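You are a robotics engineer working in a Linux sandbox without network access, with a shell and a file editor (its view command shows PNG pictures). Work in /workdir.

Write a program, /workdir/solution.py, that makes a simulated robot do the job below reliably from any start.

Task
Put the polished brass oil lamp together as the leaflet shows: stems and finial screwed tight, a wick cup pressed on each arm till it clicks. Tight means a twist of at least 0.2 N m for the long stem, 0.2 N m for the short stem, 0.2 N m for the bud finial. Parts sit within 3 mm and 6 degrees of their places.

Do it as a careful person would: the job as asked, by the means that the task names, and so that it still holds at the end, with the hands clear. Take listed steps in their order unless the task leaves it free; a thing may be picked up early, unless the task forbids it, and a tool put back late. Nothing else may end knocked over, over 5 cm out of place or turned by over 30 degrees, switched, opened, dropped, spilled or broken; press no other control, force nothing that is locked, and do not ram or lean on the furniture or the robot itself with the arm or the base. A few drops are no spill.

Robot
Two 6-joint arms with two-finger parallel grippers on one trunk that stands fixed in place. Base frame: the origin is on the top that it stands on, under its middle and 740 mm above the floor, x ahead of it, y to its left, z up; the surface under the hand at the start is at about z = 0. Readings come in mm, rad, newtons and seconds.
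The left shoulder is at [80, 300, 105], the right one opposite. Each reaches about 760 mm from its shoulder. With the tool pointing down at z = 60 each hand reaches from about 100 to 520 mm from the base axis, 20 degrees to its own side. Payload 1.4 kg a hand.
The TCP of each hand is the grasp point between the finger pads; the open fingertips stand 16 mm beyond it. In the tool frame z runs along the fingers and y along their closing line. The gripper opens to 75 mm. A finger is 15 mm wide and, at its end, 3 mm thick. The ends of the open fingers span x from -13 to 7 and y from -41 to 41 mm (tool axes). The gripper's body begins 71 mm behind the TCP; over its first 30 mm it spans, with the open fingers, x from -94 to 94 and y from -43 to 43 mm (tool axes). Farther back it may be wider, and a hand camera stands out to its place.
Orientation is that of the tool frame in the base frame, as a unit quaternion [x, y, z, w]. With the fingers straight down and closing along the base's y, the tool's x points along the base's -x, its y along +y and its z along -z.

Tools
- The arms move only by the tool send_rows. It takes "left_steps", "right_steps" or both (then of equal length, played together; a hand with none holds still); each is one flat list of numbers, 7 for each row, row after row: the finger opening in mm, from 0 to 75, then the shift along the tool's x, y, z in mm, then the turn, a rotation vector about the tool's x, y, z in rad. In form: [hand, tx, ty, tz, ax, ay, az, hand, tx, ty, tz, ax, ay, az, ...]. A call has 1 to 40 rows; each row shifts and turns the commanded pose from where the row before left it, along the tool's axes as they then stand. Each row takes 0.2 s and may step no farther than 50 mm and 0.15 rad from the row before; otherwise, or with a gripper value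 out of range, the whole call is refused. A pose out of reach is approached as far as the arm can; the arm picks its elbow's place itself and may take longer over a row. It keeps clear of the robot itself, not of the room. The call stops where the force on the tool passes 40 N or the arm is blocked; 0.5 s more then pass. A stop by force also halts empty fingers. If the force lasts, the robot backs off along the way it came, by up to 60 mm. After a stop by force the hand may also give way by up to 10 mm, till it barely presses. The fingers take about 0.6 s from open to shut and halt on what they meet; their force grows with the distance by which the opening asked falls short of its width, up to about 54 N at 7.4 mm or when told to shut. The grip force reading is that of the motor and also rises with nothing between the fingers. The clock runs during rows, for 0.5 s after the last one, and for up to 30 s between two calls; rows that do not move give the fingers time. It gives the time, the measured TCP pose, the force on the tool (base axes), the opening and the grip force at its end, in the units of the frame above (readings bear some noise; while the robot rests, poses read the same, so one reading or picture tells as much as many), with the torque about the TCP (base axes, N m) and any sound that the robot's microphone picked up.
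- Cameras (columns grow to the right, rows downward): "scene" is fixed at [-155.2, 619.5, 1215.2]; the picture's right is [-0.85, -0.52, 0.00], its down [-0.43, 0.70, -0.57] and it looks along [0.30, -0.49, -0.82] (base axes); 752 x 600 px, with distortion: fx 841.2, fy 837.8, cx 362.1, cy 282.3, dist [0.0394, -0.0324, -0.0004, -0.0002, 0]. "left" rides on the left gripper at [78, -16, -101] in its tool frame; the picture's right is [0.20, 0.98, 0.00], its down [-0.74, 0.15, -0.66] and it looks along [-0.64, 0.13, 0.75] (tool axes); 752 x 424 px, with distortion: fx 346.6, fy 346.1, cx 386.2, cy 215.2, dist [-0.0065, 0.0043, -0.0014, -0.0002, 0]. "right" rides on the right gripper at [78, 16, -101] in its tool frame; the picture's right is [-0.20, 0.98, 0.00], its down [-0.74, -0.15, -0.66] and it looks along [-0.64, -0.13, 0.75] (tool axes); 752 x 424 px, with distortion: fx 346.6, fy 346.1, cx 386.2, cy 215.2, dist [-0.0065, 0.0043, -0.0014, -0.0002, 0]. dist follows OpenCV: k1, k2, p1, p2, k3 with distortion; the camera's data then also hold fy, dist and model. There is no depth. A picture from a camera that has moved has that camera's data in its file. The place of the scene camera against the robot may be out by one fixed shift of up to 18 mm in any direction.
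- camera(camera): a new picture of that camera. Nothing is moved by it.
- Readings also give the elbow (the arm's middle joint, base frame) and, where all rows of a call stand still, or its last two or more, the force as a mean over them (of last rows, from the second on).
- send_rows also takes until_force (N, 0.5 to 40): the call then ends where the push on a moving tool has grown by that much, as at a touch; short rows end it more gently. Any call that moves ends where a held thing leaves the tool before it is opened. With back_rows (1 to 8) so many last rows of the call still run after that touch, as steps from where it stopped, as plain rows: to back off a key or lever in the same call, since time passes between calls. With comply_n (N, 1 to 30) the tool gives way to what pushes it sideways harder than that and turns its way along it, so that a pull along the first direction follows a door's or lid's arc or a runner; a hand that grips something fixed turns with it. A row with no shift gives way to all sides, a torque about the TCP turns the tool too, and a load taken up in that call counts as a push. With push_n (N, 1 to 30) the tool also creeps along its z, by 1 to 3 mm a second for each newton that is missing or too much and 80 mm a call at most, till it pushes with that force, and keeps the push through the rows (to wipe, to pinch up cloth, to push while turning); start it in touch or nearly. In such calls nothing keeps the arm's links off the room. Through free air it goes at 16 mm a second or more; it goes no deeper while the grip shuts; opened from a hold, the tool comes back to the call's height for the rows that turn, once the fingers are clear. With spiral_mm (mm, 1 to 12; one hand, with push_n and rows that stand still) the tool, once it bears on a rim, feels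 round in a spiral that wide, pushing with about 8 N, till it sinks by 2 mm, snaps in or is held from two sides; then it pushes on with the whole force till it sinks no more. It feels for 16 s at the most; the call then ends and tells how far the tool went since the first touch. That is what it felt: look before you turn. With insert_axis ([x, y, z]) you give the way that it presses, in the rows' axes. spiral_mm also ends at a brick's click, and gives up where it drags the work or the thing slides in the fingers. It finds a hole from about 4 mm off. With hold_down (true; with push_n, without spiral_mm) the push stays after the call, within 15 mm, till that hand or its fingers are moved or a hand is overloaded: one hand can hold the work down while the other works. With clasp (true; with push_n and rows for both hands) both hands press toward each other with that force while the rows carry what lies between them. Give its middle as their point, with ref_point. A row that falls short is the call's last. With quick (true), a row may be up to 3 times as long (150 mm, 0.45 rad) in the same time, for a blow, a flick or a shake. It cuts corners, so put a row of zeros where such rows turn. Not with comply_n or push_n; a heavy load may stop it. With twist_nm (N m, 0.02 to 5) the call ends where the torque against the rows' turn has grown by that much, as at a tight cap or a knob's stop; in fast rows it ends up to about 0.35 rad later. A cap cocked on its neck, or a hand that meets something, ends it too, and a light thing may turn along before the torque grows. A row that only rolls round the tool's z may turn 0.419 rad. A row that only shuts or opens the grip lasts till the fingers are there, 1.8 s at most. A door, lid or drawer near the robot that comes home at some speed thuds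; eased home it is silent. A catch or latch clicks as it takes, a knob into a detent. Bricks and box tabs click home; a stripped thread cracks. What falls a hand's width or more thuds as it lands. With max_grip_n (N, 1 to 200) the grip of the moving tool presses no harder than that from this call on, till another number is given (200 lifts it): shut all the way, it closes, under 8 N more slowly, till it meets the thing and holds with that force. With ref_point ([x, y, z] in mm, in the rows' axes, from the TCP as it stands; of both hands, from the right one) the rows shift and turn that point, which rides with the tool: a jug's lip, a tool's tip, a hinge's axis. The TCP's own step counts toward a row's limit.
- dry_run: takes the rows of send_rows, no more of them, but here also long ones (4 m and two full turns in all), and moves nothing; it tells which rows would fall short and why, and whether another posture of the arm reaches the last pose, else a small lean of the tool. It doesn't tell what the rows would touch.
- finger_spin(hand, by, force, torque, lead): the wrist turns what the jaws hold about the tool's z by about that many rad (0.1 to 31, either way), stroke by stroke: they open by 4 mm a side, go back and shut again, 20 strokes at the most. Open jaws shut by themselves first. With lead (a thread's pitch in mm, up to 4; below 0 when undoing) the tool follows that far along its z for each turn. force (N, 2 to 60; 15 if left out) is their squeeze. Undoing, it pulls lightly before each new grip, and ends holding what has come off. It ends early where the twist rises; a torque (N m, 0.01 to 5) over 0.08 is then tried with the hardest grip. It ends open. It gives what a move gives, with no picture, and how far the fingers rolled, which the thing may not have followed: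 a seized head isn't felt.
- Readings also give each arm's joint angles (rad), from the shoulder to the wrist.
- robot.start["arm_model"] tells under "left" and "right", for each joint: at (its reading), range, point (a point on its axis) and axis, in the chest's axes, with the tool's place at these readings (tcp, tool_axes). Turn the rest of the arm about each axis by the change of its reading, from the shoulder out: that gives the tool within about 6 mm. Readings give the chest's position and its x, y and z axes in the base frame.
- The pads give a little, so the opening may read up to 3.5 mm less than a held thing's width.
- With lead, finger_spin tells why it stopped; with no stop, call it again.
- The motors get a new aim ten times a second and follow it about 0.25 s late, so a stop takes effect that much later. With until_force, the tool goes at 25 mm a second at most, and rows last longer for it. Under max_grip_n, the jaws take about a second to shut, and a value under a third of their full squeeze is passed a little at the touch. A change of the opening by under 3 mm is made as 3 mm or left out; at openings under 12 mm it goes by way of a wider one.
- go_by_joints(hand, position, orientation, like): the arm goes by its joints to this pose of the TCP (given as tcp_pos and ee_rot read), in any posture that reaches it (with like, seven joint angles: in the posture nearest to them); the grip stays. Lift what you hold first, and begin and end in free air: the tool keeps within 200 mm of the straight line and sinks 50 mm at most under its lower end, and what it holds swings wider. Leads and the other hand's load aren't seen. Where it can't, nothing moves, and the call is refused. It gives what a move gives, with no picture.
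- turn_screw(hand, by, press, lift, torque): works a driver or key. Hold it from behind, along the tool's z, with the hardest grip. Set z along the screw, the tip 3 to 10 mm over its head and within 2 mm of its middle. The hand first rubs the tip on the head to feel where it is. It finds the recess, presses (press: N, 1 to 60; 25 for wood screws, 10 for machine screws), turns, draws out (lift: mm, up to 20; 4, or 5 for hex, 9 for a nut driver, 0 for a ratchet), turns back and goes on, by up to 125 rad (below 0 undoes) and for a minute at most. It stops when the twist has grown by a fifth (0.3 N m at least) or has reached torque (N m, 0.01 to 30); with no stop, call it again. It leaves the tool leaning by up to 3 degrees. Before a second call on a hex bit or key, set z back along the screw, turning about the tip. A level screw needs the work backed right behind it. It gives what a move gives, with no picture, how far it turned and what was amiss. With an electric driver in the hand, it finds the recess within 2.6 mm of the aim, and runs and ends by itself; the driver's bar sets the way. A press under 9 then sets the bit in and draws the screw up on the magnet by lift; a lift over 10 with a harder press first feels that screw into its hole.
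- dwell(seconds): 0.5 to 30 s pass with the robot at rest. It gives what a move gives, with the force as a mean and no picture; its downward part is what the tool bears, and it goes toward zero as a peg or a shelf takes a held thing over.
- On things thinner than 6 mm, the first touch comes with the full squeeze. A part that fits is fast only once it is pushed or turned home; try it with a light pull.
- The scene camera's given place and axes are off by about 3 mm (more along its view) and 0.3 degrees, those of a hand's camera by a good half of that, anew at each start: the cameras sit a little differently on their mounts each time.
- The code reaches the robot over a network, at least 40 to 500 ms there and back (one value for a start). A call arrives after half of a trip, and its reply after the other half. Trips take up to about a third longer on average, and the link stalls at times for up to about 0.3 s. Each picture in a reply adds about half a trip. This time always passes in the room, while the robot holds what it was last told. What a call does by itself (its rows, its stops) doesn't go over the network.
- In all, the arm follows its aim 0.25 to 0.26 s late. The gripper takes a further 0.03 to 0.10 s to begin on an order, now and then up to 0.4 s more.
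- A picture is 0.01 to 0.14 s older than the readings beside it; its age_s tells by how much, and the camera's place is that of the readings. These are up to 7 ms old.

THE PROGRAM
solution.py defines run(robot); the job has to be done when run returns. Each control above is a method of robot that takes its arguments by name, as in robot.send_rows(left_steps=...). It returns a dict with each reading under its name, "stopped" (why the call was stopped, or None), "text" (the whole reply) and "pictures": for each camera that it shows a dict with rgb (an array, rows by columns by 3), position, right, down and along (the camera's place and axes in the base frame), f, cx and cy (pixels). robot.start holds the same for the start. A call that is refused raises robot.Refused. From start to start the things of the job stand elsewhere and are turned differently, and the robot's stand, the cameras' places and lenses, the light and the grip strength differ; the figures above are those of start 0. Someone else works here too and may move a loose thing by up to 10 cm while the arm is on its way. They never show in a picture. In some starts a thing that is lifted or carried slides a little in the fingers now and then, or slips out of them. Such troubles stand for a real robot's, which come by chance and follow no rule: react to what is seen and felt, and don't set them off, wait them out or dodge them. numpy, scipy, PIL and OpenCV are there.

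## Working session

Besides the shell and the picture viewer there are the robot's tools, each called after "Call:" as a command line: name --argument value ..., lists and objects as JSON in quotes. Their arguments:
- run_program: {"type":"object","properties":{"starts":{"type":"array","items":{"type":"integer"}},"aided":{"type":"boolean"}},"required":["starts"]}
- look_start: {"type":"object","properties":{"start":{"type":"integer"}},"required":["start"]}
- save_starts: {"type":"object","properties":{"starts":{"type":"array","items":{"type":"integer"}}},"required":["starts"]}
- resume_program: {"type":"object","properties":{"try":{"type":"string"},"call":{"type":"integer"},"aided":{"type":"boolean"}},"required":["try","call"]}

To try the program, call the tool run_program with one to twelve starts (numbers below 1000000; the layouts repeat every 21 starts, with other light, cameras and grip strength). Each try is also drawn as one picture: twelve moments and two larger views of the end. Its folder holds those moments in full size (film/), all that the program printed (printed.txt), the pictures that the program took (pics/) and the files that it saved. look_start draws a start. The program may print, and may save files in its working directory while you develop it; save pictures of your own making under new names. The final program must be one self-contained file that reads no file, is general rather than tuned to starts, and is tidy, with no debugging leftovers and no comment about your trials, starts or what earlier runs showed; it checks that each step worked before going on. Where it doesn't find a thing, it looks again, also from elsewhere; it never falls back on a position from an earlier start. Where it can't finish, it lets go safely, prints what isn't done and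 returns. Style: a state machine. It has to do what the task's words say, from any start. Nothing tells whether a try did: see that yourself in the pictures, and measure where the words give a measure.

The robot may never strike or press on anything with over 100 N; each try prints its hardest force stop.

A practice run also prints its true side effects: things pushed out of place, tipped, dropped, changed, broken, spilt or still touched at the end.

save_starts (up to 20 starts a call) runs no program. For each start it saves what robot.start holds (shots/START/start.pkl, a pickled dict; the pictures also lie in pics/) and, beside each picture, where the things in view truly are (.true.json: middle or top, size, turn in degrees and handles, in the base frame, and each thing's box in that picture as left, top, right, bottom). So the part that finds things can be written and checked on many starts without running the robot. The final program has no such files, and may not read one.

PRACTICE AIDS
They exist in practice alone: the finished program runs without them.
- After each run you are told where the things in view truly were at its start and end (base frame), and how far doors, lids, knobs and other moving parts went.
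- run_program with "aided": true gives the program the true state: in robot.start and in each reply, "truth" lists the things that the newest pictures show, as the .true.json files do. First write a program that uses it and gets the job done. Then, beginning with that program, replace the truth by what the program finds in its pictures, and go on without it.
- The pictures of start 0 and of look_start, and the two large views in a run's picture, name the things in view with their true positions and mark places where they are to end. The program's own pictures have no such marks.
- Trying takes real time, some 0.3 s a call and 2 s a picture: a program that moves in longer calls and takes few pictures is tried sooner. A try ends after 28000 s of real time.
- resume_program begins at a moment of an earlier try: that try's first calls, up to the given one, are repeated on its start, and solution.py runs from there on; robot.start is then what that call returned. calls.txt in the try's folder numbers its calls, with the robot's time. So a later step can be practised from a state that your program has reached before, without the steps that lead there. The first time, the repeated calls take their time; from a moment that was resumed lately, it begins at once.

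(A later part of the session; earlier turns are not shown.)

```bash
cd /workdir && ls -la . tools my runs shots | head -150
```

```text
.:
total 72
drwxr-xr-x  9 agent agent 4096 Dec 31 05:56 .
drwxr-xr-x 22 root  root  4096 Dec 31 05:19 ..
drwxr-xr-x  2 agent agent 4096 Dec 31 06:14 __pycache__
-rw-r--r--  1 agent agent 3788 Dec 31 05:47 arm.py
-rw-r--r--  1 agent agent 2656 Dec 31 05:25 dev.py
-rw-r--r--  1 agent agent 5282 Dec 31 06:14 exp.py
-rw-r--r--  1 agent agent 1788 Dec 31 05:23 kin.py
drwxr-xr-x  2 agent agent 4096 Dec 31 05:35 my
drwxr-xr-x  2 agent agent 4096 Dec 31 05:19 pics
drwxr-xr-x 26 agent agent 4096 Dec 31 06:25 runs
drwxr-xr-x 42 agent agent 4096 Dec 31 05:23 shots
-rw-r--r--  1 agent agent 1634 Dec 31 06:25 solution.py
drwxr-xr-x  3 agent agent 4096 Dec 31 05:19 start0
drwxr-xr-x  2 agent agent 4096 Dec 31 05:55 tools
-rw-r--r--  1 agent agent 5117 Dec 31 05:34 vis.py

my:
total 3004
drwxr-xr-x 2 agent agent    4096 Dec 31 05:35 .
drwxr-xr-x 9 agent agent    4096 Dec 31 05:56 ..
-rw-r--r-- 1 agent agent  310340 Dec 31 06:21 m1.jpg
-rw-r--r-- 1 agent agent 2407012 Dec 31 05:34 m1.png
-rw-r--r-- 1 agent agent   14102 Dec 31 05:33 poses6.pkl
-rw-r--r-- 1 agent agent  328816 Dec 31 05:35 true6.pkl

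runs:
total 104
drwxr-xr-x 26 agent agent 4096 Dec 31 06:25 .
drwxr-xr-x  9 agent agent 4096 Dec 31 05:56 ..
drwxr-xr-x  3 agent agent 4096 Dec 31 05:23 003_start20
drwxr-xr-x  4 agent agent 4096 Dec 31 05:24 004_start0
drwxr-xr-x  4 agent agent 4096 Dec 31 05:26 005_start0
drwxr-xr-x  4 agent agent 4096 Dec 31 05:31 006_start0
drwxr-xr-x  4 agent agent 4096 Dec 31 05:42 007_start0
drwxr-xr-x  4 agent agent 4096 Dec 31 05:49 008_start0
drwxr-xr-x  4 agent agent 4096 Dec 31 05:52 009_start0
drwxr-xr-x  3 agent agent 4096 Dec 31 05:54 010_start0
drwxr-xr-x  3 agent agent 4096 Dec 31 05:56 011_start0
drwxr-xr-x  3 agent agent 4096 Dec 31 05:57 012_start0
drwxr-xr-x  4 agent agent 4096 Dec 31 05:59 013_start0
drwxr-xr-x  3 agent agent 4096 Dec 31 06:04 014_start0
drwxr-xr-x  4 agent agent 4096 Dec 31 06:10 015_start0
drwxr-xr-x  4 agent agent 4096 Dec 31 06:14 016_start0
drwxr-xr-x  3 agent agent 4096 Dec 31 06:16 017_start0
drwxr-xr-x  4 agent agent 4096 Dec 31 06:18 018_start0
drwxr-xr-x  4 agent agent 4096 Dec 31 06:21 019_start0
drwxr-xr-x  3 agent agent 4096 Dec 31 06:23 020_start0
drwxr-xr-x  4 agent agent 4096 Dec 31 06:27 021_start1
drwxr-xr-x  4 agent agent 4096 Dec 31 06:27 021_start11
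drwxr-xr-x  4 agent agent 4096 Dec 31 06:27 021_start2
drwxr-xr-x  4 agent agent 4096 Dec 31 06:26 021_start20
drwxr-xr-x  4 agent agent 4096 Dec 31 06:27 021_start4
drwxr-xr-x  4 agent agent 4096 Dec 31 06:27 021_start8

shots:
total 168
drwxr-xr-x 42 agent agent 4096 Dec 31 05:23 .
drwxr-xr-x  9 agent agent 4096 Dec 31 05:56 ..
drwxr-xr-x  3 agent agent 4096 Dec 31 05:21 0
drwxr-xr-x  3 agent agent 4096 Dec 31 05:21 1
drwxr-xr-x  3 agent agent 4096 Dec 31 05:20 10
drwxr-xr-x  3 agent agent 4096 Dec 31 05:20 11
drwxr-xr-x  3 agent agent 4096 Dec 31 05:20 12
drwxr-xr-x  3 agent agent 4096 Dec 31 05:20 13
drwxr-xr-x  3 agent agent 4096 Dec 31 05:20 14
drwxr-xr-x  3 agent agent 4096 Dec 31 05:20 15
drwxr-xr-x  3 agent agent 4096 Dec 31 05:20 16
drwxr-xr-x  3 agent agent 4096 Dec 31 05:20 17
drwxr-xr-x  3 agent agent 4096 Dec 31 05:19 18
drwxr-xr-x  3 agent agent 4096 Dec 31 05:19 19
drwxr-xr-x  3 agent agent 4096 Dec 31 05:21 2
drwxr-xr-x  3 agent agent 4096 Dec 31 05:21 20
drwxr-xr-x  3 agent agent 4096 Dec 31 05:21 21
drwxr-xr-x  3 agent agent 4096 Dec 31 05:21 22
drwxr-xr-x  3 agent agent 4096 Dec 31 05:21 23
drwxr-xr-x  3 agent agent 4096 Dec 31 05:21 24
drwxr-xr-x  3 agent agent 4096 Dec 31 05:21 25
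drwxr-xr-x  3 agent agent 4096 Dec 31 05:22 26
drwxr-xr-x  3 agent agent 4096 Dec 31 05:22 27
drwxr-xr-x  3 agent agent 4096 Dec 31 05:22 28
drwxr-xr-x  3 agent agent 4096 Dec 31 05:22 29
drwxr-xr-x  3 agent agent 4096 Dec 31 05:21 3
drwxr-xr-x  3 agent agent 4096 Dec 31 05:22 30
drwxr-xr-x  3 agent agent 4096 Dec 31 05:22 31
drwxr-xr-x  3 agent agent 4096 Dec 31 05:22 32
drwxr-xr-x  3 agent agent 4096 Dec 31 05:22 33
drwxr-xr-x  3 agent agent 4096 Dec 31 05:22 34
drwxr-xr-x  3 agent agent 4096 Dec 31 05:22 35
drwxr-xr-x  3 agent agent 4096 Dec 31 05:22 36
drwxr-xr-x  3 agent agent 4096 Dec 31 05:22 37
drwxr-xr-x  3 agent agent 4096 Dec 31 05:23 38
drwxr-xr-x  3 agent agent 4096 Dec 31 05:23 39
drwxr-xr-x  3 agent agent 4096 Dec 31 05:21 4
drwxr-xr-x  3 agent agent 4096 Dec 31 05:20 5
drwxr-xr-x  3 agent agent 4096 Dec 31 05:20 6
drwxr-xr-x  3 agent agent 4096 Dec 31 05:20 7
drwxr-xr-x  3 agent agent 4096 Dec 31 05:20 8
drwxr-xr-x  3 agent agent 4096 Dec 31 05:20 9

tools:
total 48
drwxr-xr-x 2 agent agent 4096 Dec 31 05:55 .
drwxr-xr-x 9 agent agent 4096 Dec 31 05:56 ..
-rw-r--r-- 1 agent agent 2238 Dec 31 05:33 cal0.py
-rw-r--r-- 1 agent agent 1175 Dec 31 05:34 cal1.py
-rw-r--r-- 1 agent agent 4236 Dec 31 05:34 cal2.py
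-rw-r--r-- 1 agent agent 2273 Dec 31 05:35 cal3.py
-rw-r--r-- 1 agent agent 1285 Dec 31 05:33 crops.py
-rw-r--r-- 1 agent agent  994 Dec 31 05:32 ld.py
-rw-r--r-- 1 agent agent  557 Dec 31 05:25 lg.py
-rw-r--r-- 1 agent agent 1396 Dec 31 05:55 mock.py
-rw-r--r-- 1 agent agent  752 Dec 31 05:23 mont.py
```

```bash
cd /workdir && cat kin.py dev.py arm.py exp.py vis.py
```

```text
import numpy as np
from scipy.spatial.transform import Rotation as Rot
def unit(v):
    v=np.asarray(v,float); return v/np.linalg.norm(v)
def rot(v):
    v=np.asarray(v,float); a=np.linalg.norm(v)
    if a<1e-12: return np.eye(3)
    x,y,z=v/a; K=np.array([[0,-z,y],[z,0,-x],[-y,x,0]])
    return np.eye(3)+np.sin(a)*K+(1-np.cos(a))*K@K
def rotvec(R): return Rot.from_matrix(R).as_rotvec()
J6=[0,1,3,4,5,6]
class Kin:
    def __init__(s,start,side):
        m=start['arm_model'][side]; c=np.array([0,0,105.])
        s.at=np.array(m['at'])[J6]; s.rng=np.array(m['range'])[J6]
        s.pt=np.array(m['point'])[J6]+c; s.ax=np.array([unit(a) for a in np.array(m['axis'])[J6]])
        s.p0=np.array(m['tcp'])+c; s.R0=Rot.from_matrix(np.array(m['tool_axes']).T).as_matrix()
    def chain(s,q):
        R=np.eye(3); t=np.zeros(3); P=[];A=[]
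        for i in range(6):
            P.append(R@s.pt[i]+t); A.append(R@s.ax[i])
            Ri=rot(s.ax[i]*(q[i]-s.at[i])); t=t+R@(s.pt[i]-Ri@s.pt[i]); R=R@Ri
        return R@s.p0+t,R@s.R0,np.array(P),np.array(A)
    def fk(s,q): return s.chain(q)[:2]
    def ik(s,p,R,q=None,margin=0.03):
        q=np.array(s.at if q is None else q,float)
        for it in range(80):
            pp,RR,P,A=s.chain(q)
            e=np.r_[p-pp,200*rotvec(R@RR.T)]
            if np.linalg.norm(e)<0.05: break
            J=np.r_[np.cross(A,pp-P).T,200*A.T]
            dq=np.linalg.solve(J.T@J+25*np.eye(6),J.T@e)
            dq*=min(1,0.4/np.abs(dq).max())
            q=np.clip(q+dq,s.rng[:,0]+margin,s.rng[:,1]-margin)
        return q,np.linalg.norm(e)
DOWN=np.diag([-1.,1,-1])
def tool(yaw,pitch=0,roll=0):
    "yaw about base z; pitch>0 swings the fingers away from the camera side (forward)"
    return rot([0,0,yaw])@rot([0,-pitch,0])@DOWN@rot([0,0,roll])
import numpy as np, pickle, time, os
from kin import *
np.set_printoptions(precision=2,suppress=True,linewidth=170)
class Rec:
    "records every call"
    def __init__(s,robot): s.r=robot; s.log=[('start',{},s.strip(robot.start))]; s.start=robot.start; s.Refused=robot.Refused; s.last=robot.start
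    def strip(s,d):
        d=dict(d); d['pictures']={c:{k:v for k,v in p.items() if k!='rgb'} for c,p in (d.get('pictures') or {}).items()}; return d
    def __getattr__(s,n):
        f=getattr(s.r,n)
        def g(**kw):
            t=time.time(); d=f(**kw); e=s.strip(d); e['wall']=time.time()-t; s.log.append((n,kw,e))
            if 'left_tcp_pos' in d: s.last=d
            return d
        return g
    def save(s): pickle.dump(s.log,open('log.pkl','wb'))
class Arm:
    def __init__(s,r,side):
        s.r=r; s.side=side; s.k=Kin(pickle.load(open('/workdir/shots/0/start.pkl','rb')) if 'arm_model' not in r.start else r.start,side); s.sync(); s.w=75
    def meas(s):
        d=s.r.last; return np.array(d[s.side+'_tcp_pos']),Rot.from_quat(d[s.side+'_ee_rot']).as_matrix()
    def q(s): return np.array(s.r.last[s.side+'_joint angles'])[J6]
    def sync(s): s.p,s.R=s.meas()
    def rows(s,p,R,mm=40,rad=0.12):
        n=max(1,int(np.ceil(max(np.linalg.norm(p-s.p)/mm,np.linalg.norm(rotvec(s.R.T@R))/rad))))
        dp=(p-s.p)/n; dv=rotvec(s.R.T@R)/n; out=[]
        for i in range(n):
            out+=[s.w,*(s.R.T@dp),*dv]; s.p=s.p+dp; s.R=s.R@rot(dv)
        return [float(x) for x in out]
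    def go(s,p,R=None,mm=40,rad=0.12,**kw):
        rows=s.rows(np.array(p,float),s.R if R is None else R,mm,rad)
        d=s.r.send_rows(**{s.side+'_steps':rows},**kw)
        s.show(d); return d
    def show(s,d):
        mp,mR=s.meas()
        print(s.side,'t',d['t'],'cmd',s.p,'err',mp-s.p,np.degrees(rotvec(mR@s.R.T)),'F',d[s.side+'_contact_force'],'w',d[s.side+'_gripper_width'],d['stopped'])
    def goj(s,p,R,mm=40,rad=0.12,**kw):
        q0,_=s.k.ik(s.p,s.R,s.q(),0.0)
        q1,e=s.k.ik(np.array(p,float),R,q0)
        if e>0.5: q1,e=s.k.ik(np.array(p,float),R,None)
        if e>0.5: print('UNREACHABLE',p,q1,e); return None
        for n in range(1,41):
            P=[s.k.fk(q0+(q1-q0)*i/n) for i in range(1,n+1)]
            pp,RR=s.p,s.R; rows=[]; ok=True
            for a,b in P:
                dp=RR.T@(a-pp); dv=rotvec(RR.T@b); pp,RR=a,b
                ok&=np.linalg.norm(dp)<mm and np.linalg.norm(dv)<rad
                rows+=[s.w,*dp,*dv]
            if ok: break
        s.p,s.R=pp,RR; s.qc=q1
        d=s.r.send_rows(**{s.side+'_steps':[float(x) for x in rows]},**kw)
        s.show(d); print('    qerr',(s.q()-q1)*1000); return d
import numpy as np, pickle
from kin import *
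from dev import Rec
class Arm:
    def __init__(s,r,side,cal=None):
        s.r=r; s.side=side; s.sg=1 if side=='left' else -1
        s.k=Kin(pickle.load(open('/workdir/shots/0/start.pkl','rb')),side); s.w=75
        s.cal=np.zeros(12) if cal is None else np.array(cal); s.base=np.array([60,300.*s.sg,64])
        s.sync()
    def q(s): return np.array(s.r.last[s.side+'_joint angles'])[J6]
    def read(s):
        d=s.r.last; return np.array(d[s.side+'_tcp_pos']),Rot.from_quat(d[s.side+'_ee_rot']).as_matrix()
    def force(s): return np.array(s.r.last[s.side+'_contact_force'])
    def width(s): return s.r.last[s.side+'_gripper_width']
    def sync(s): s.qc=s.q()
    def true(s,q=None):
        p,R=s.k.fk((s.q() if q is None else q)+s.cal[:6]); B=rot(s.cal[9:12])
        return B@(p-s.base)+s.base+s.cal[6:9],B@R
    def cmd(s): return s.true(s.qc)
    def ik(s,p,R,q=None):
        B=rot(s.cal[9:12]); p=B.T@(np.array(p,float)-s.base-s.cal[6:9])+s.base; R=B.T@R
        rng=s.k.rng; s.k.rng=rng+s.cal[:6,None]
        q1,e=s.k.ik(p,R,(s.qc if q is None else q)+s.cal[:6],0.01)
        if e>0.5: q1,e=s.k.ik(p,R,None,0.01)
        s.k.rng=rng
        return q1-s.cal[:6] if e<0.5 else None
    def rows(s,qs,ws=None):
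        pp,RR=s.k.fk(s.qc); rows=[]
        for i,q in enumerate(qs):
            a,b=s.k.fk(q); rows+=[s.w if ws is None else ws[i],*(RR.T@(a-pp)),*rotvec(RR.T@b)]; pp,RR=a,b
        s.qc=qs[-1]
        return [float(x) for x in rows]
    def send(s,qs,ws=None,quiet=False,**kw):
        d=s.r.send_rows(**{s.side+'_steps':s.rows(qs,ws)},**kw)
        if not quiet: s.show(d)
        return d
    def show(s,d):
        p,R=s.true(); pc,Rc=s.cmd()
        ex=[l for l in d['text'].split('\n') if not l.startswith(('t:','left_','right_','chest')) and 'joints allow' not in l]
        print(len(s.r.log)-1,s.side[0],d['t'],'at',p.round(1),'err',(p-pc).round(1),np.degrees(rotvec(R@Rc.T)).round(1),'F',d[s.side+'_contact_force'],d[s.side+'_wrist_torque'],'w',d[s.side+'_gripper_width'],d[s.side+'_gripper_force'],*ex)
    def goj(s,p,R,mm=40,rad=0.12,**kw):
        q0=s.qc; q1=s.ik(p,R)
        if q1 is None: raise RuntimeError(f'unreachable {s.side} {p}')
        for n in range(1,80):
            qs=[q0+(q1-q0)*i/n for i in range(n+1)]; P=[s.k.fk(q) for q in qs]
            if all(np.linalg.norm(a[0]-b[0])<mm and np.linalg.norm(rotvec(a[1].T@b[1]))<rad for a,b in zip(P,P[1:])): break
        for i in range(1,n+1,40): d=s.send(qs[i:i+40],**kw)
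        return d
    def go(s,p,R=None,mm=15,rad=0.1,still=0,**kw):
        p0,R0=s.cmd(); R=R0 if R is None else R; p=np.array(p,float); v=rotvec(R@R0.T)
        n=max(1,int(np.ceil(max(np.linalg.norm(p-p0)/mm,np.linalg.norm(v)/rad)))); qs=[]; q=s.qc
        for i in range(1,n+1):
            q=s.ik(p0+(p-p0)*i/n,rot(v*i/n)@R0,q)
            if q is None: raise RuntimeError(f'unreachable {s.side} {p}')
            qs.append(q)
        return s.send(qs+[q]*still,**kw)
    def grip(s,w,n=1,**kw):
        s.w=w; return s.send([s.qc]*n,**kw)
class Arm2(Arm):
    "qc = wanted joints; command = qc + bias"
    def sync(s): s.qc=s.q(); s.bias=np.zeros(6); s.sent=s.read()
    def rows(s,qs,ws=None):
        pp,RR=s.sent; rows=[]
        for i,q in enumerate(qs):
            a,b=s.k.fk(q+s.bias); rows+=[s.w if ws is None else ws[i],*(RR.T@(a-pp)),*rotvec(RR.T@b)]; pp,RR=a,b
        s.qc=qs[-1]; s.sent=pp,RR
        return [float(x) for x in rows]
    def send(s,qs,ws=None,quiet=False,**kw):
        d=super().send(qs,ws,quiet,**kw)
        if 'now the measured' in d['text'] or 'out of reach' in d['text']: s.sync(); print('   SYNC')
        return d
    def settle(s,n=2):
        for i in range(n):
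            s.bias=s.bias+0.8*(s.qc-s.q()); s.send([s.qc])
from arm import *
rad=np.radians
CAL0={'left':np.r_[rad([-0.34,0.97,0.25,-4,-0.42,1.65]),-14.3,2,-0.9,rad([-0.12,-1.43,0])],'right':np.r_[rad([-0.07,1.01,0.16,2.36,-0.3,2.45]),9.8,-3,-8,rad([0.11,-1.56,0])]}
T0=pickle.load(open('/workdir/runs/006_start0/log.pkl','rb'))[0][2]['truth']
Z=np.array([0,0,1.])
def thing(n,T=T0): return [t for t in T if n in t['name']][0]
def look(a,target,yaw,dist,pitch=50,below=0):
    R=tool(rad(yaw),rad(pitch)); cam=np.array([78,-16*a.sg,-101.]); along=R@unit(-cam)
    return np.array(target)+below*Z-along*dist-R@cam,R
def say(r,*names):
    for t in r.last['truth']:
        if any(n in t['name'] for n in names): print('    TRUE',t['name'],t['centre'],'yaw',t['yaw'],'tilt',t['tilt'],{k:v for k,v in t.items() if k not in('name','centre','yaw','tilt','size')})
def now(r,n): return thing(n,r.last['truth'])
def pick(r,a,name,h,pitch=35,w=55,yaw=None,zl=20,t=None,**kw):
    t=t or now(r,name); c=np.array(t['centre']); print('==== pick',name)
    az=np.arctan2(c[1]-300*a.sg,c[0]-60)
    if t['tilt']>45:
        yaw=rad(t['yaw']); p=c+(h-t['size'][2]/2)*np.array([np.cos(yaw),np.sin(yaw),0]); p[2]=zl; R=tool(yaw,rad(pitch))
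    else: p=np.r_[c[:2],h]; R=tool(az if yaw is None else rad(yaw),rad(pitch))
    a.w=w; a.bias*=0
    a.goj(np.r_[p[:2],200],tool(az,0.7)); a.goj(p+50*Z,R); a.go(p); a.grip(0,**kw); say(r,name); a.go(p+50*Z); a.settle(); say(r,name); r.camera(camera=a.side)
    print('bias',a.bias*1000)
    a.goj(np.r_[p[:2],200],tool(az,0.7))
def centre(r,a,name,xy,tol=0.8):
    for i in range(5):
        t=now(r,name); c=np.array(t['centre']); e=np.r_[xy-c[:2],0]; say(r,name)
        if np.abs(e).max()<tol: break
        a.go(a.cmd()[0]+e*0.8)
def reset(r,a):
    p,R=a.read(); a.sync(); r.go_by_joints(hand=a.side,position=list(map(float,p)),orientation=list(map(float,Rot.from_matrix(R).as_quat())),like=r.last[a.side+'_joint angles'])
def turn(a,C,deg,step=6,dz=0,**kw):
    p,R=a.cmd(); n=int(np.ceil(abs(deg)/step)); qs=[]; q=a.qc
    for i in range(1,n+1):
        Q=rot(Z*rad(deg)*i/n); q=a.ik(C+Q@(p-C)+dz*Z*i/n,Q@R,q); qs.append(q)
    return a.send(qs,**kw)
def s2(r,*N): print('      ',[(t['name'][:8],t['centre'],t['yaw'],t['tilt']) for t in r.last['truth'] if any(n in t['name'] for n in N)])
def centre(r,a,name,xy,tol=0.8):
    for i in range(5):
        t=now(r,name) if isinstance(name,str) else name(); c=np.array(t['centre']); e=np.r_[xy-c[:2],0]; print('       centre',c,t['tilt'])
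        if np.abs(e).max()<tol or r.last['text']=='': break
        assert np.abs(e).max()<20
        a.go(a.cmd()[0]+e*0.8)
def wiggle(a,rad_=3,n=16):
    p,R=a.cmd(); qs=[a.ik(p+rad_*np.sin(np.pi*(i+1)/n)*np.array([np.cos(i*1.05),np.sin(i*1.05),0]),R) for i in range(n)]
    a.send(qs)
def home(a): a.goj([330,300*a.sg,220],tool(0,rad(40)),quiet=True)
def footxy(r): return np.r_[now(r,'foot')['centre'][:2],0]
def thread(r,a,o,name,h,top,z,yaw,pitch=35,off=(0,0),there=False):
    F=footxy(r)
    if not there:
        o.goj(*look(o,F+top*Z,-60*o.sg,300,pitch=45,below=20),quiet=True)
        a.goj([380,150*a.sg,h+top+30],tool(rad(yaw/2),rad(pitch+10)),quiet=True)
    a.goj(F+(h+top+25)*Z,tool(rad(yaw),rad(pitch))); a.settle(1); a.go(F+(h+top+6)*Z); a.settle(1); centre(r,a,name,F[:2]+off)
    r.camera(camera='left'); r.camera(camera='right')
    a.go(a.cmd()[0]-14*Z,mm=2); s2(r,name)
    if a.true()[0][2]-a.cmd()[0][2]>5: wiggle(a,5,24); s2(r,name)
    assert a.true()[0][2]-a.cmd()[0][2]<7
    a.go(np.r_[a.cmd()[0][:2],h+z-3],mm=4); s2(r,name,'foot')
    a.bias*=0; a.go(np.r_[a.cmd()[0][:2],h+z],quiet=True); a.grip(50,quiet=True); s2(r,name); a.go(np.r_[a.cmd()[0][:2],top+35],quiet=True); r.camera(camera=o.side)
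    home(a); home(o)
def screwon(r,a,o,name,top,lean,y0,y1,spiral=False):
    F=footxy(r); t=now(r,name); c=np.array(t['centre']); yaw=rad(t['yaw']); Ln=t['size'][2]
    p=c+(6-Ln/2)*np.array([np.cos(yaw),np.sin(yaw),0]); p[2]=18; R=tool(yaw,rad(lean)); a.w=50; a.bias*=0
    a.goj([230,170*a.sg,120],tool(yaw/2,rad(10)),quiet=True)
    a.goj(p+50*Z,R,quiet=True); a.go(p); a.grip(0); a.go(p+50*Z); a.settle(1); s2(r,name); r.camera(camera=a.side)
    a.goj([230,170*a.sg,120],tool(yaw/2,rad(10)),quiet=True)
    a.goj([350,200*a.sg,top+50],tool(0,rad(90+lean)),quiet=True); assert a.width()>5
    o.goj(*look(o,F+top*Z,-70*o.sg,330,pitch=45,below=20),quiet=True)
    a.goj(F+(top+50)*Z,tool(rad(y0-10),rad(90+lean))); a.settle(1); a.go(F+(top+14)*Z); a.settle(1); s2(r,name)
    centre(r,a,name,F[:2]); r.camera(camera='left'); r.camera(camera='right')
    if spiral:
        a.go(a.cmd()[0]+[2,2,-6]); a.send([a.qc]*3,push_n=8,spiral_mm=5,insert_axis=list(map(float,a.cmd()[1].T@-Z))); s2(r,name); reset(r,a)
    else:
        a.go(a.cmd()[0]-17*Z,mm=2); s2(r,name); wiggle(a,5,24); s2(r,name)
    turn(a,F,-60); s2(r,name); assert now(r,name)['foot_top_z'][0]<top-3
    a.bias*=0; a.go(F+(top+2)*Z); a.grip(50); s2(r,name); a.go(a.cmd()[0],tool(rad(y0-70),rad(55))); turn(a,F,70,8,quiet=True)
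    for k in range(14):
        a.grip(0,quiet=True); d=turn(a,F,y1-y0,8,twist_nm=0.3); s2(r,name,'foot','ring')
        if d['stopped']: print(d['stopped']); break
        a.grip(50,quiet=True); turn(a,F,y0-y1,8,dz=-.38,quiet=True)
    a.grip(50); p,R=a.cmd(); a.go(p-80*R[:,2]); home(a); home(o)
import numpy as np, cv2
from kin import *
def circle(r,h,n=40,centre=(0,0)):
    a=np.arange(n)*2*np.pi/n
    return np.c_[centre[0]+r*np.cos(a),centre[1]+r*np.sin(a),np.full(n,h)]
def lathe(profile,n=40,centre=(0,0)):
    """convex pieces of a turned shape"""
    P=np.array(profile,float); pieces=[]; run=[P[0]]
    for i in range(1,len(P)):
        run.append(P[i])
        if i==len(P)-1 or (P[i]-P[i-1])[0]*(P[i+1]-P[i])[1]-(P[i]-P[i-1])[1]*(P[i+1]-P[i])[0]<-1e-9:
            pieces.append(np.vstack([circle(r,h,n,centre) for r,h in run])); run=[P[i]]
    return pieces
def rod(h0,h1): return [(4,h0),(4,h1-1.2),(2.8,h1)]
def spin(pts,a): return pts@rot([0,0,a]).T
def tube(path,r):
    a=np.arange(10)*np.pi/5; out=[]
    for (x0,z0),(x1,z1) in zip(path,path[1:]):
        n=unit([z0-z1,0,x1-x0]); ringp=r*(np.cos(a)[:,None]*n+np.sin(a)[:,None]*[0,1,0])
        out.append(np.vstack([ringp+[x0,0,z0],ringp+[x1,0,z1]]))
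    return out
def star_bowl():
    out=[]
    a=np.linspace(-np.pi/5,np.pi/5,11); r=36+5.5*np.cos(2.5*a)**4
    for sl in (slice(0,3),slice(2,9),slice(8,11)):
        sec=np.vstack([np.c_[r*np.cos(a),r*np.sin(a),np.full(11,12)][sl],np.c_[32*np.cos(a),32*np.sin(a),np.full(11,5)][sl],np.c_[22*np.cos(a),22*np.sin(a),np.zeros(11)][sl],[[0,0,0],[0,0,12]]])
        out+=[spin(sec,k*2*np.pi/5) for k in range(5)]
    return out
ARM=68
PROFILE={
 'foot':[(75,0),(75,3),(72,6),(68,8),(66,10),(58,15),(44,20),(43,21.5),(30,27),(20,32),(20.5,33),(20.5,35.5)]+rod(35.5,91),
 'dish':[(40,0),(50,2),(58,8),(58,9),(11,9),(11,20)],
 'large':[(13,0),(13,1),(11.5,3),(16,6),(19.6,11),(20.2,14),(19.6,17),(16,22),(11.5,25),(13,27),(13,28)],
 'small':[(11,0),(14.5,5),(14.7,10),(14.5,15),(11,20)],
 'cup':[(11,0),(11,1.5),(7,4.5),(9,7),(16,12),(17.5,18),(18.5,21)],
 'long':[(15,0),(15,12),(10,14),(12,18),(8,22),(8,27),(13,38),(12,43),(13,45),(13,48)]+rod(48,103),
 'short':[(14,0),(14,12),(8,23),(9,28),(13,31),(13,39)]+rod(39,69),
 'finial':[(14,0),(14,12),(7,14),(6,18),(11,23),(13,29),(11,37),(5,47),(0.5,54)],
 'star':[(11,0),(11,22)],
 'ring':[(11,0),(13,8),(11,12),(11,15),(12.5,15.5),(12.5,24)],
}
SEAT=[(8,0),(8,2),(6,5),(9.5,8),(9.5,10),(2.5,10),(2.5,16),(1.8,17)]
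def build():
    S={k:lathe(v,64 if k in('foot','dish') else 32) for k,v in PROFILE.items()}
    S['star']+=star_bowl()
    arm=lathe(SEAT,20,(ARM,0))+tube([(10,8),(25,10),(46,3),(62,4)],2.7)
    S['ring']+=[spin(p,k*2*np.pi/5) for k in range(5) for p in arm]
    return S
SHAPE=build()
def sample(img,u):
    return cv2.remap(img,u[...,0].astype(np.float32),u[...,1].astype(np.float32),cv2.INTER_LINEAR,borderMode=cv2.BORDER_REPLICATE)
class Pic:
    def __init__(s,p):
        s.f=np.array([p['f'],p['fy']]); s.c=np.array([p['cx'],p['cy']])
        K=np.array([[p['f'],0,p['cx']],[0,p['fy'],p['cy']],[0,0,1]]); h,w=p['rgb'].shape[:2]; s.size=np.array([w,h])
        mx,my=cv2.initUndistortRectifyMap(K,np.array(p['dist'],float),None,K,(w,h),cv2.CV_32FC1)
        s.rgb=cv2.remap(p['rgb'].astype(np.float32),mx,my,cv2.INTER_CUBIC,borderMode=cv2.BORDER_REPLICATE).clip(0,255)
        b=cv2.GaussianBlur(s.rgb,(0,0),0.7)
        s.gold=(b[...,1]-b[...,2])/(b[...,1]+b[...,2]+6)
        s.o=np.array(p['position']); s.R=Rot.from_matrix(np.c_[p['right'],p['down'],p['along']]).as_matrix()
    def pix(s,X): return X[...,:2]/X[...,2:]*s.f+s.c
    def outline(s,pieces,R,t,step=3):
        """R,t: body in camera frame. returns body points and outward normals"""
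        hulls=[];pts=[];nrm=[]
        for P in pieces:
            X=P@R.T+t
            if X[:,2].min()<15: continue
            u=s.pix(X); i=cv2.convexHull(u.astype(np.float32),returnPoints=False)[:,0]; i=np.r_[i,i[0]]
            hulls.append(u[i]); d=np.diff(u[i],axis=0); l=np.hypot(*d.T)+1e-9; c=np.r_[0,np.cumsum(l)]
            at=np.arange(step/2,c[-1],max(step,c[-1]/400)); k=np.searchsorted(c,at)-1; w=((at-c[k])/l[k])[:,None]
            pts.append(P[i[k]]*(1-w)+P[i[k+1]]*w); nrm.append(np.c_[d[k,1],-d[k,0]]/l[k,None])
        if not pts: return np.zeros((0,3)),np.zeros((0,2))
        pts=np.vstack(pts); nrm=np.vstack(nrm); u=s.pix(pts@R.T+t)
        m=np.zeros(s.size[::-1],np.uint8)
        for h in hulls: cv2.fillConvexPoly(m,np.round(h*16).astype(np.int32),255,8,4)
        ok=(u>3).all(1)&(u<s.size-4).all(1)
        if len(u): ok&=sample(m,(u+2.2*nrm)[None])[0]<100
        return pts[ok],nrm[ok]
    def edges(s,u,n,reach):
        """offset along n to the nearest brass->not brass edge; nan if none"""
        k=np.arange(-reach-2,reach+2.01,0.5); g=sample(s.gold,u[:,None]+k[:,None]*n[:,None])>0.3
        cross=g[:,:-8]&g[:,3:-5]&~g[:,4:-4]&~g[:,8:]
        kk=k[4:-4]-0.25; cost=np.where(cross,np.abs(kk),1e3); j=cost.argmin(1); ok=cost.min(1)<1e3; d=kk[j]
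        w=np.linspace(-2,2,9)
        for it in range(2):
            c=sample(s.rgb,u[:,None]+(d[:,None]+w)[...,None]*n[:,None])
            a=c[:,0]-c[:,-1]; f=np.einsum('nkc,nc->nk',c-c[:,-1:],a)/((a*a).sum(1)[:,None]+1e-3)
            d=d+np.clip((f.clip(0,1).sum(1)-4.5)*0.5*1.3,-1,1)
        out=sample(s.rgb,(u+(d+3)[:,None]*n)[None])[0]
        return np.where(ok,d,np.nan),out
```

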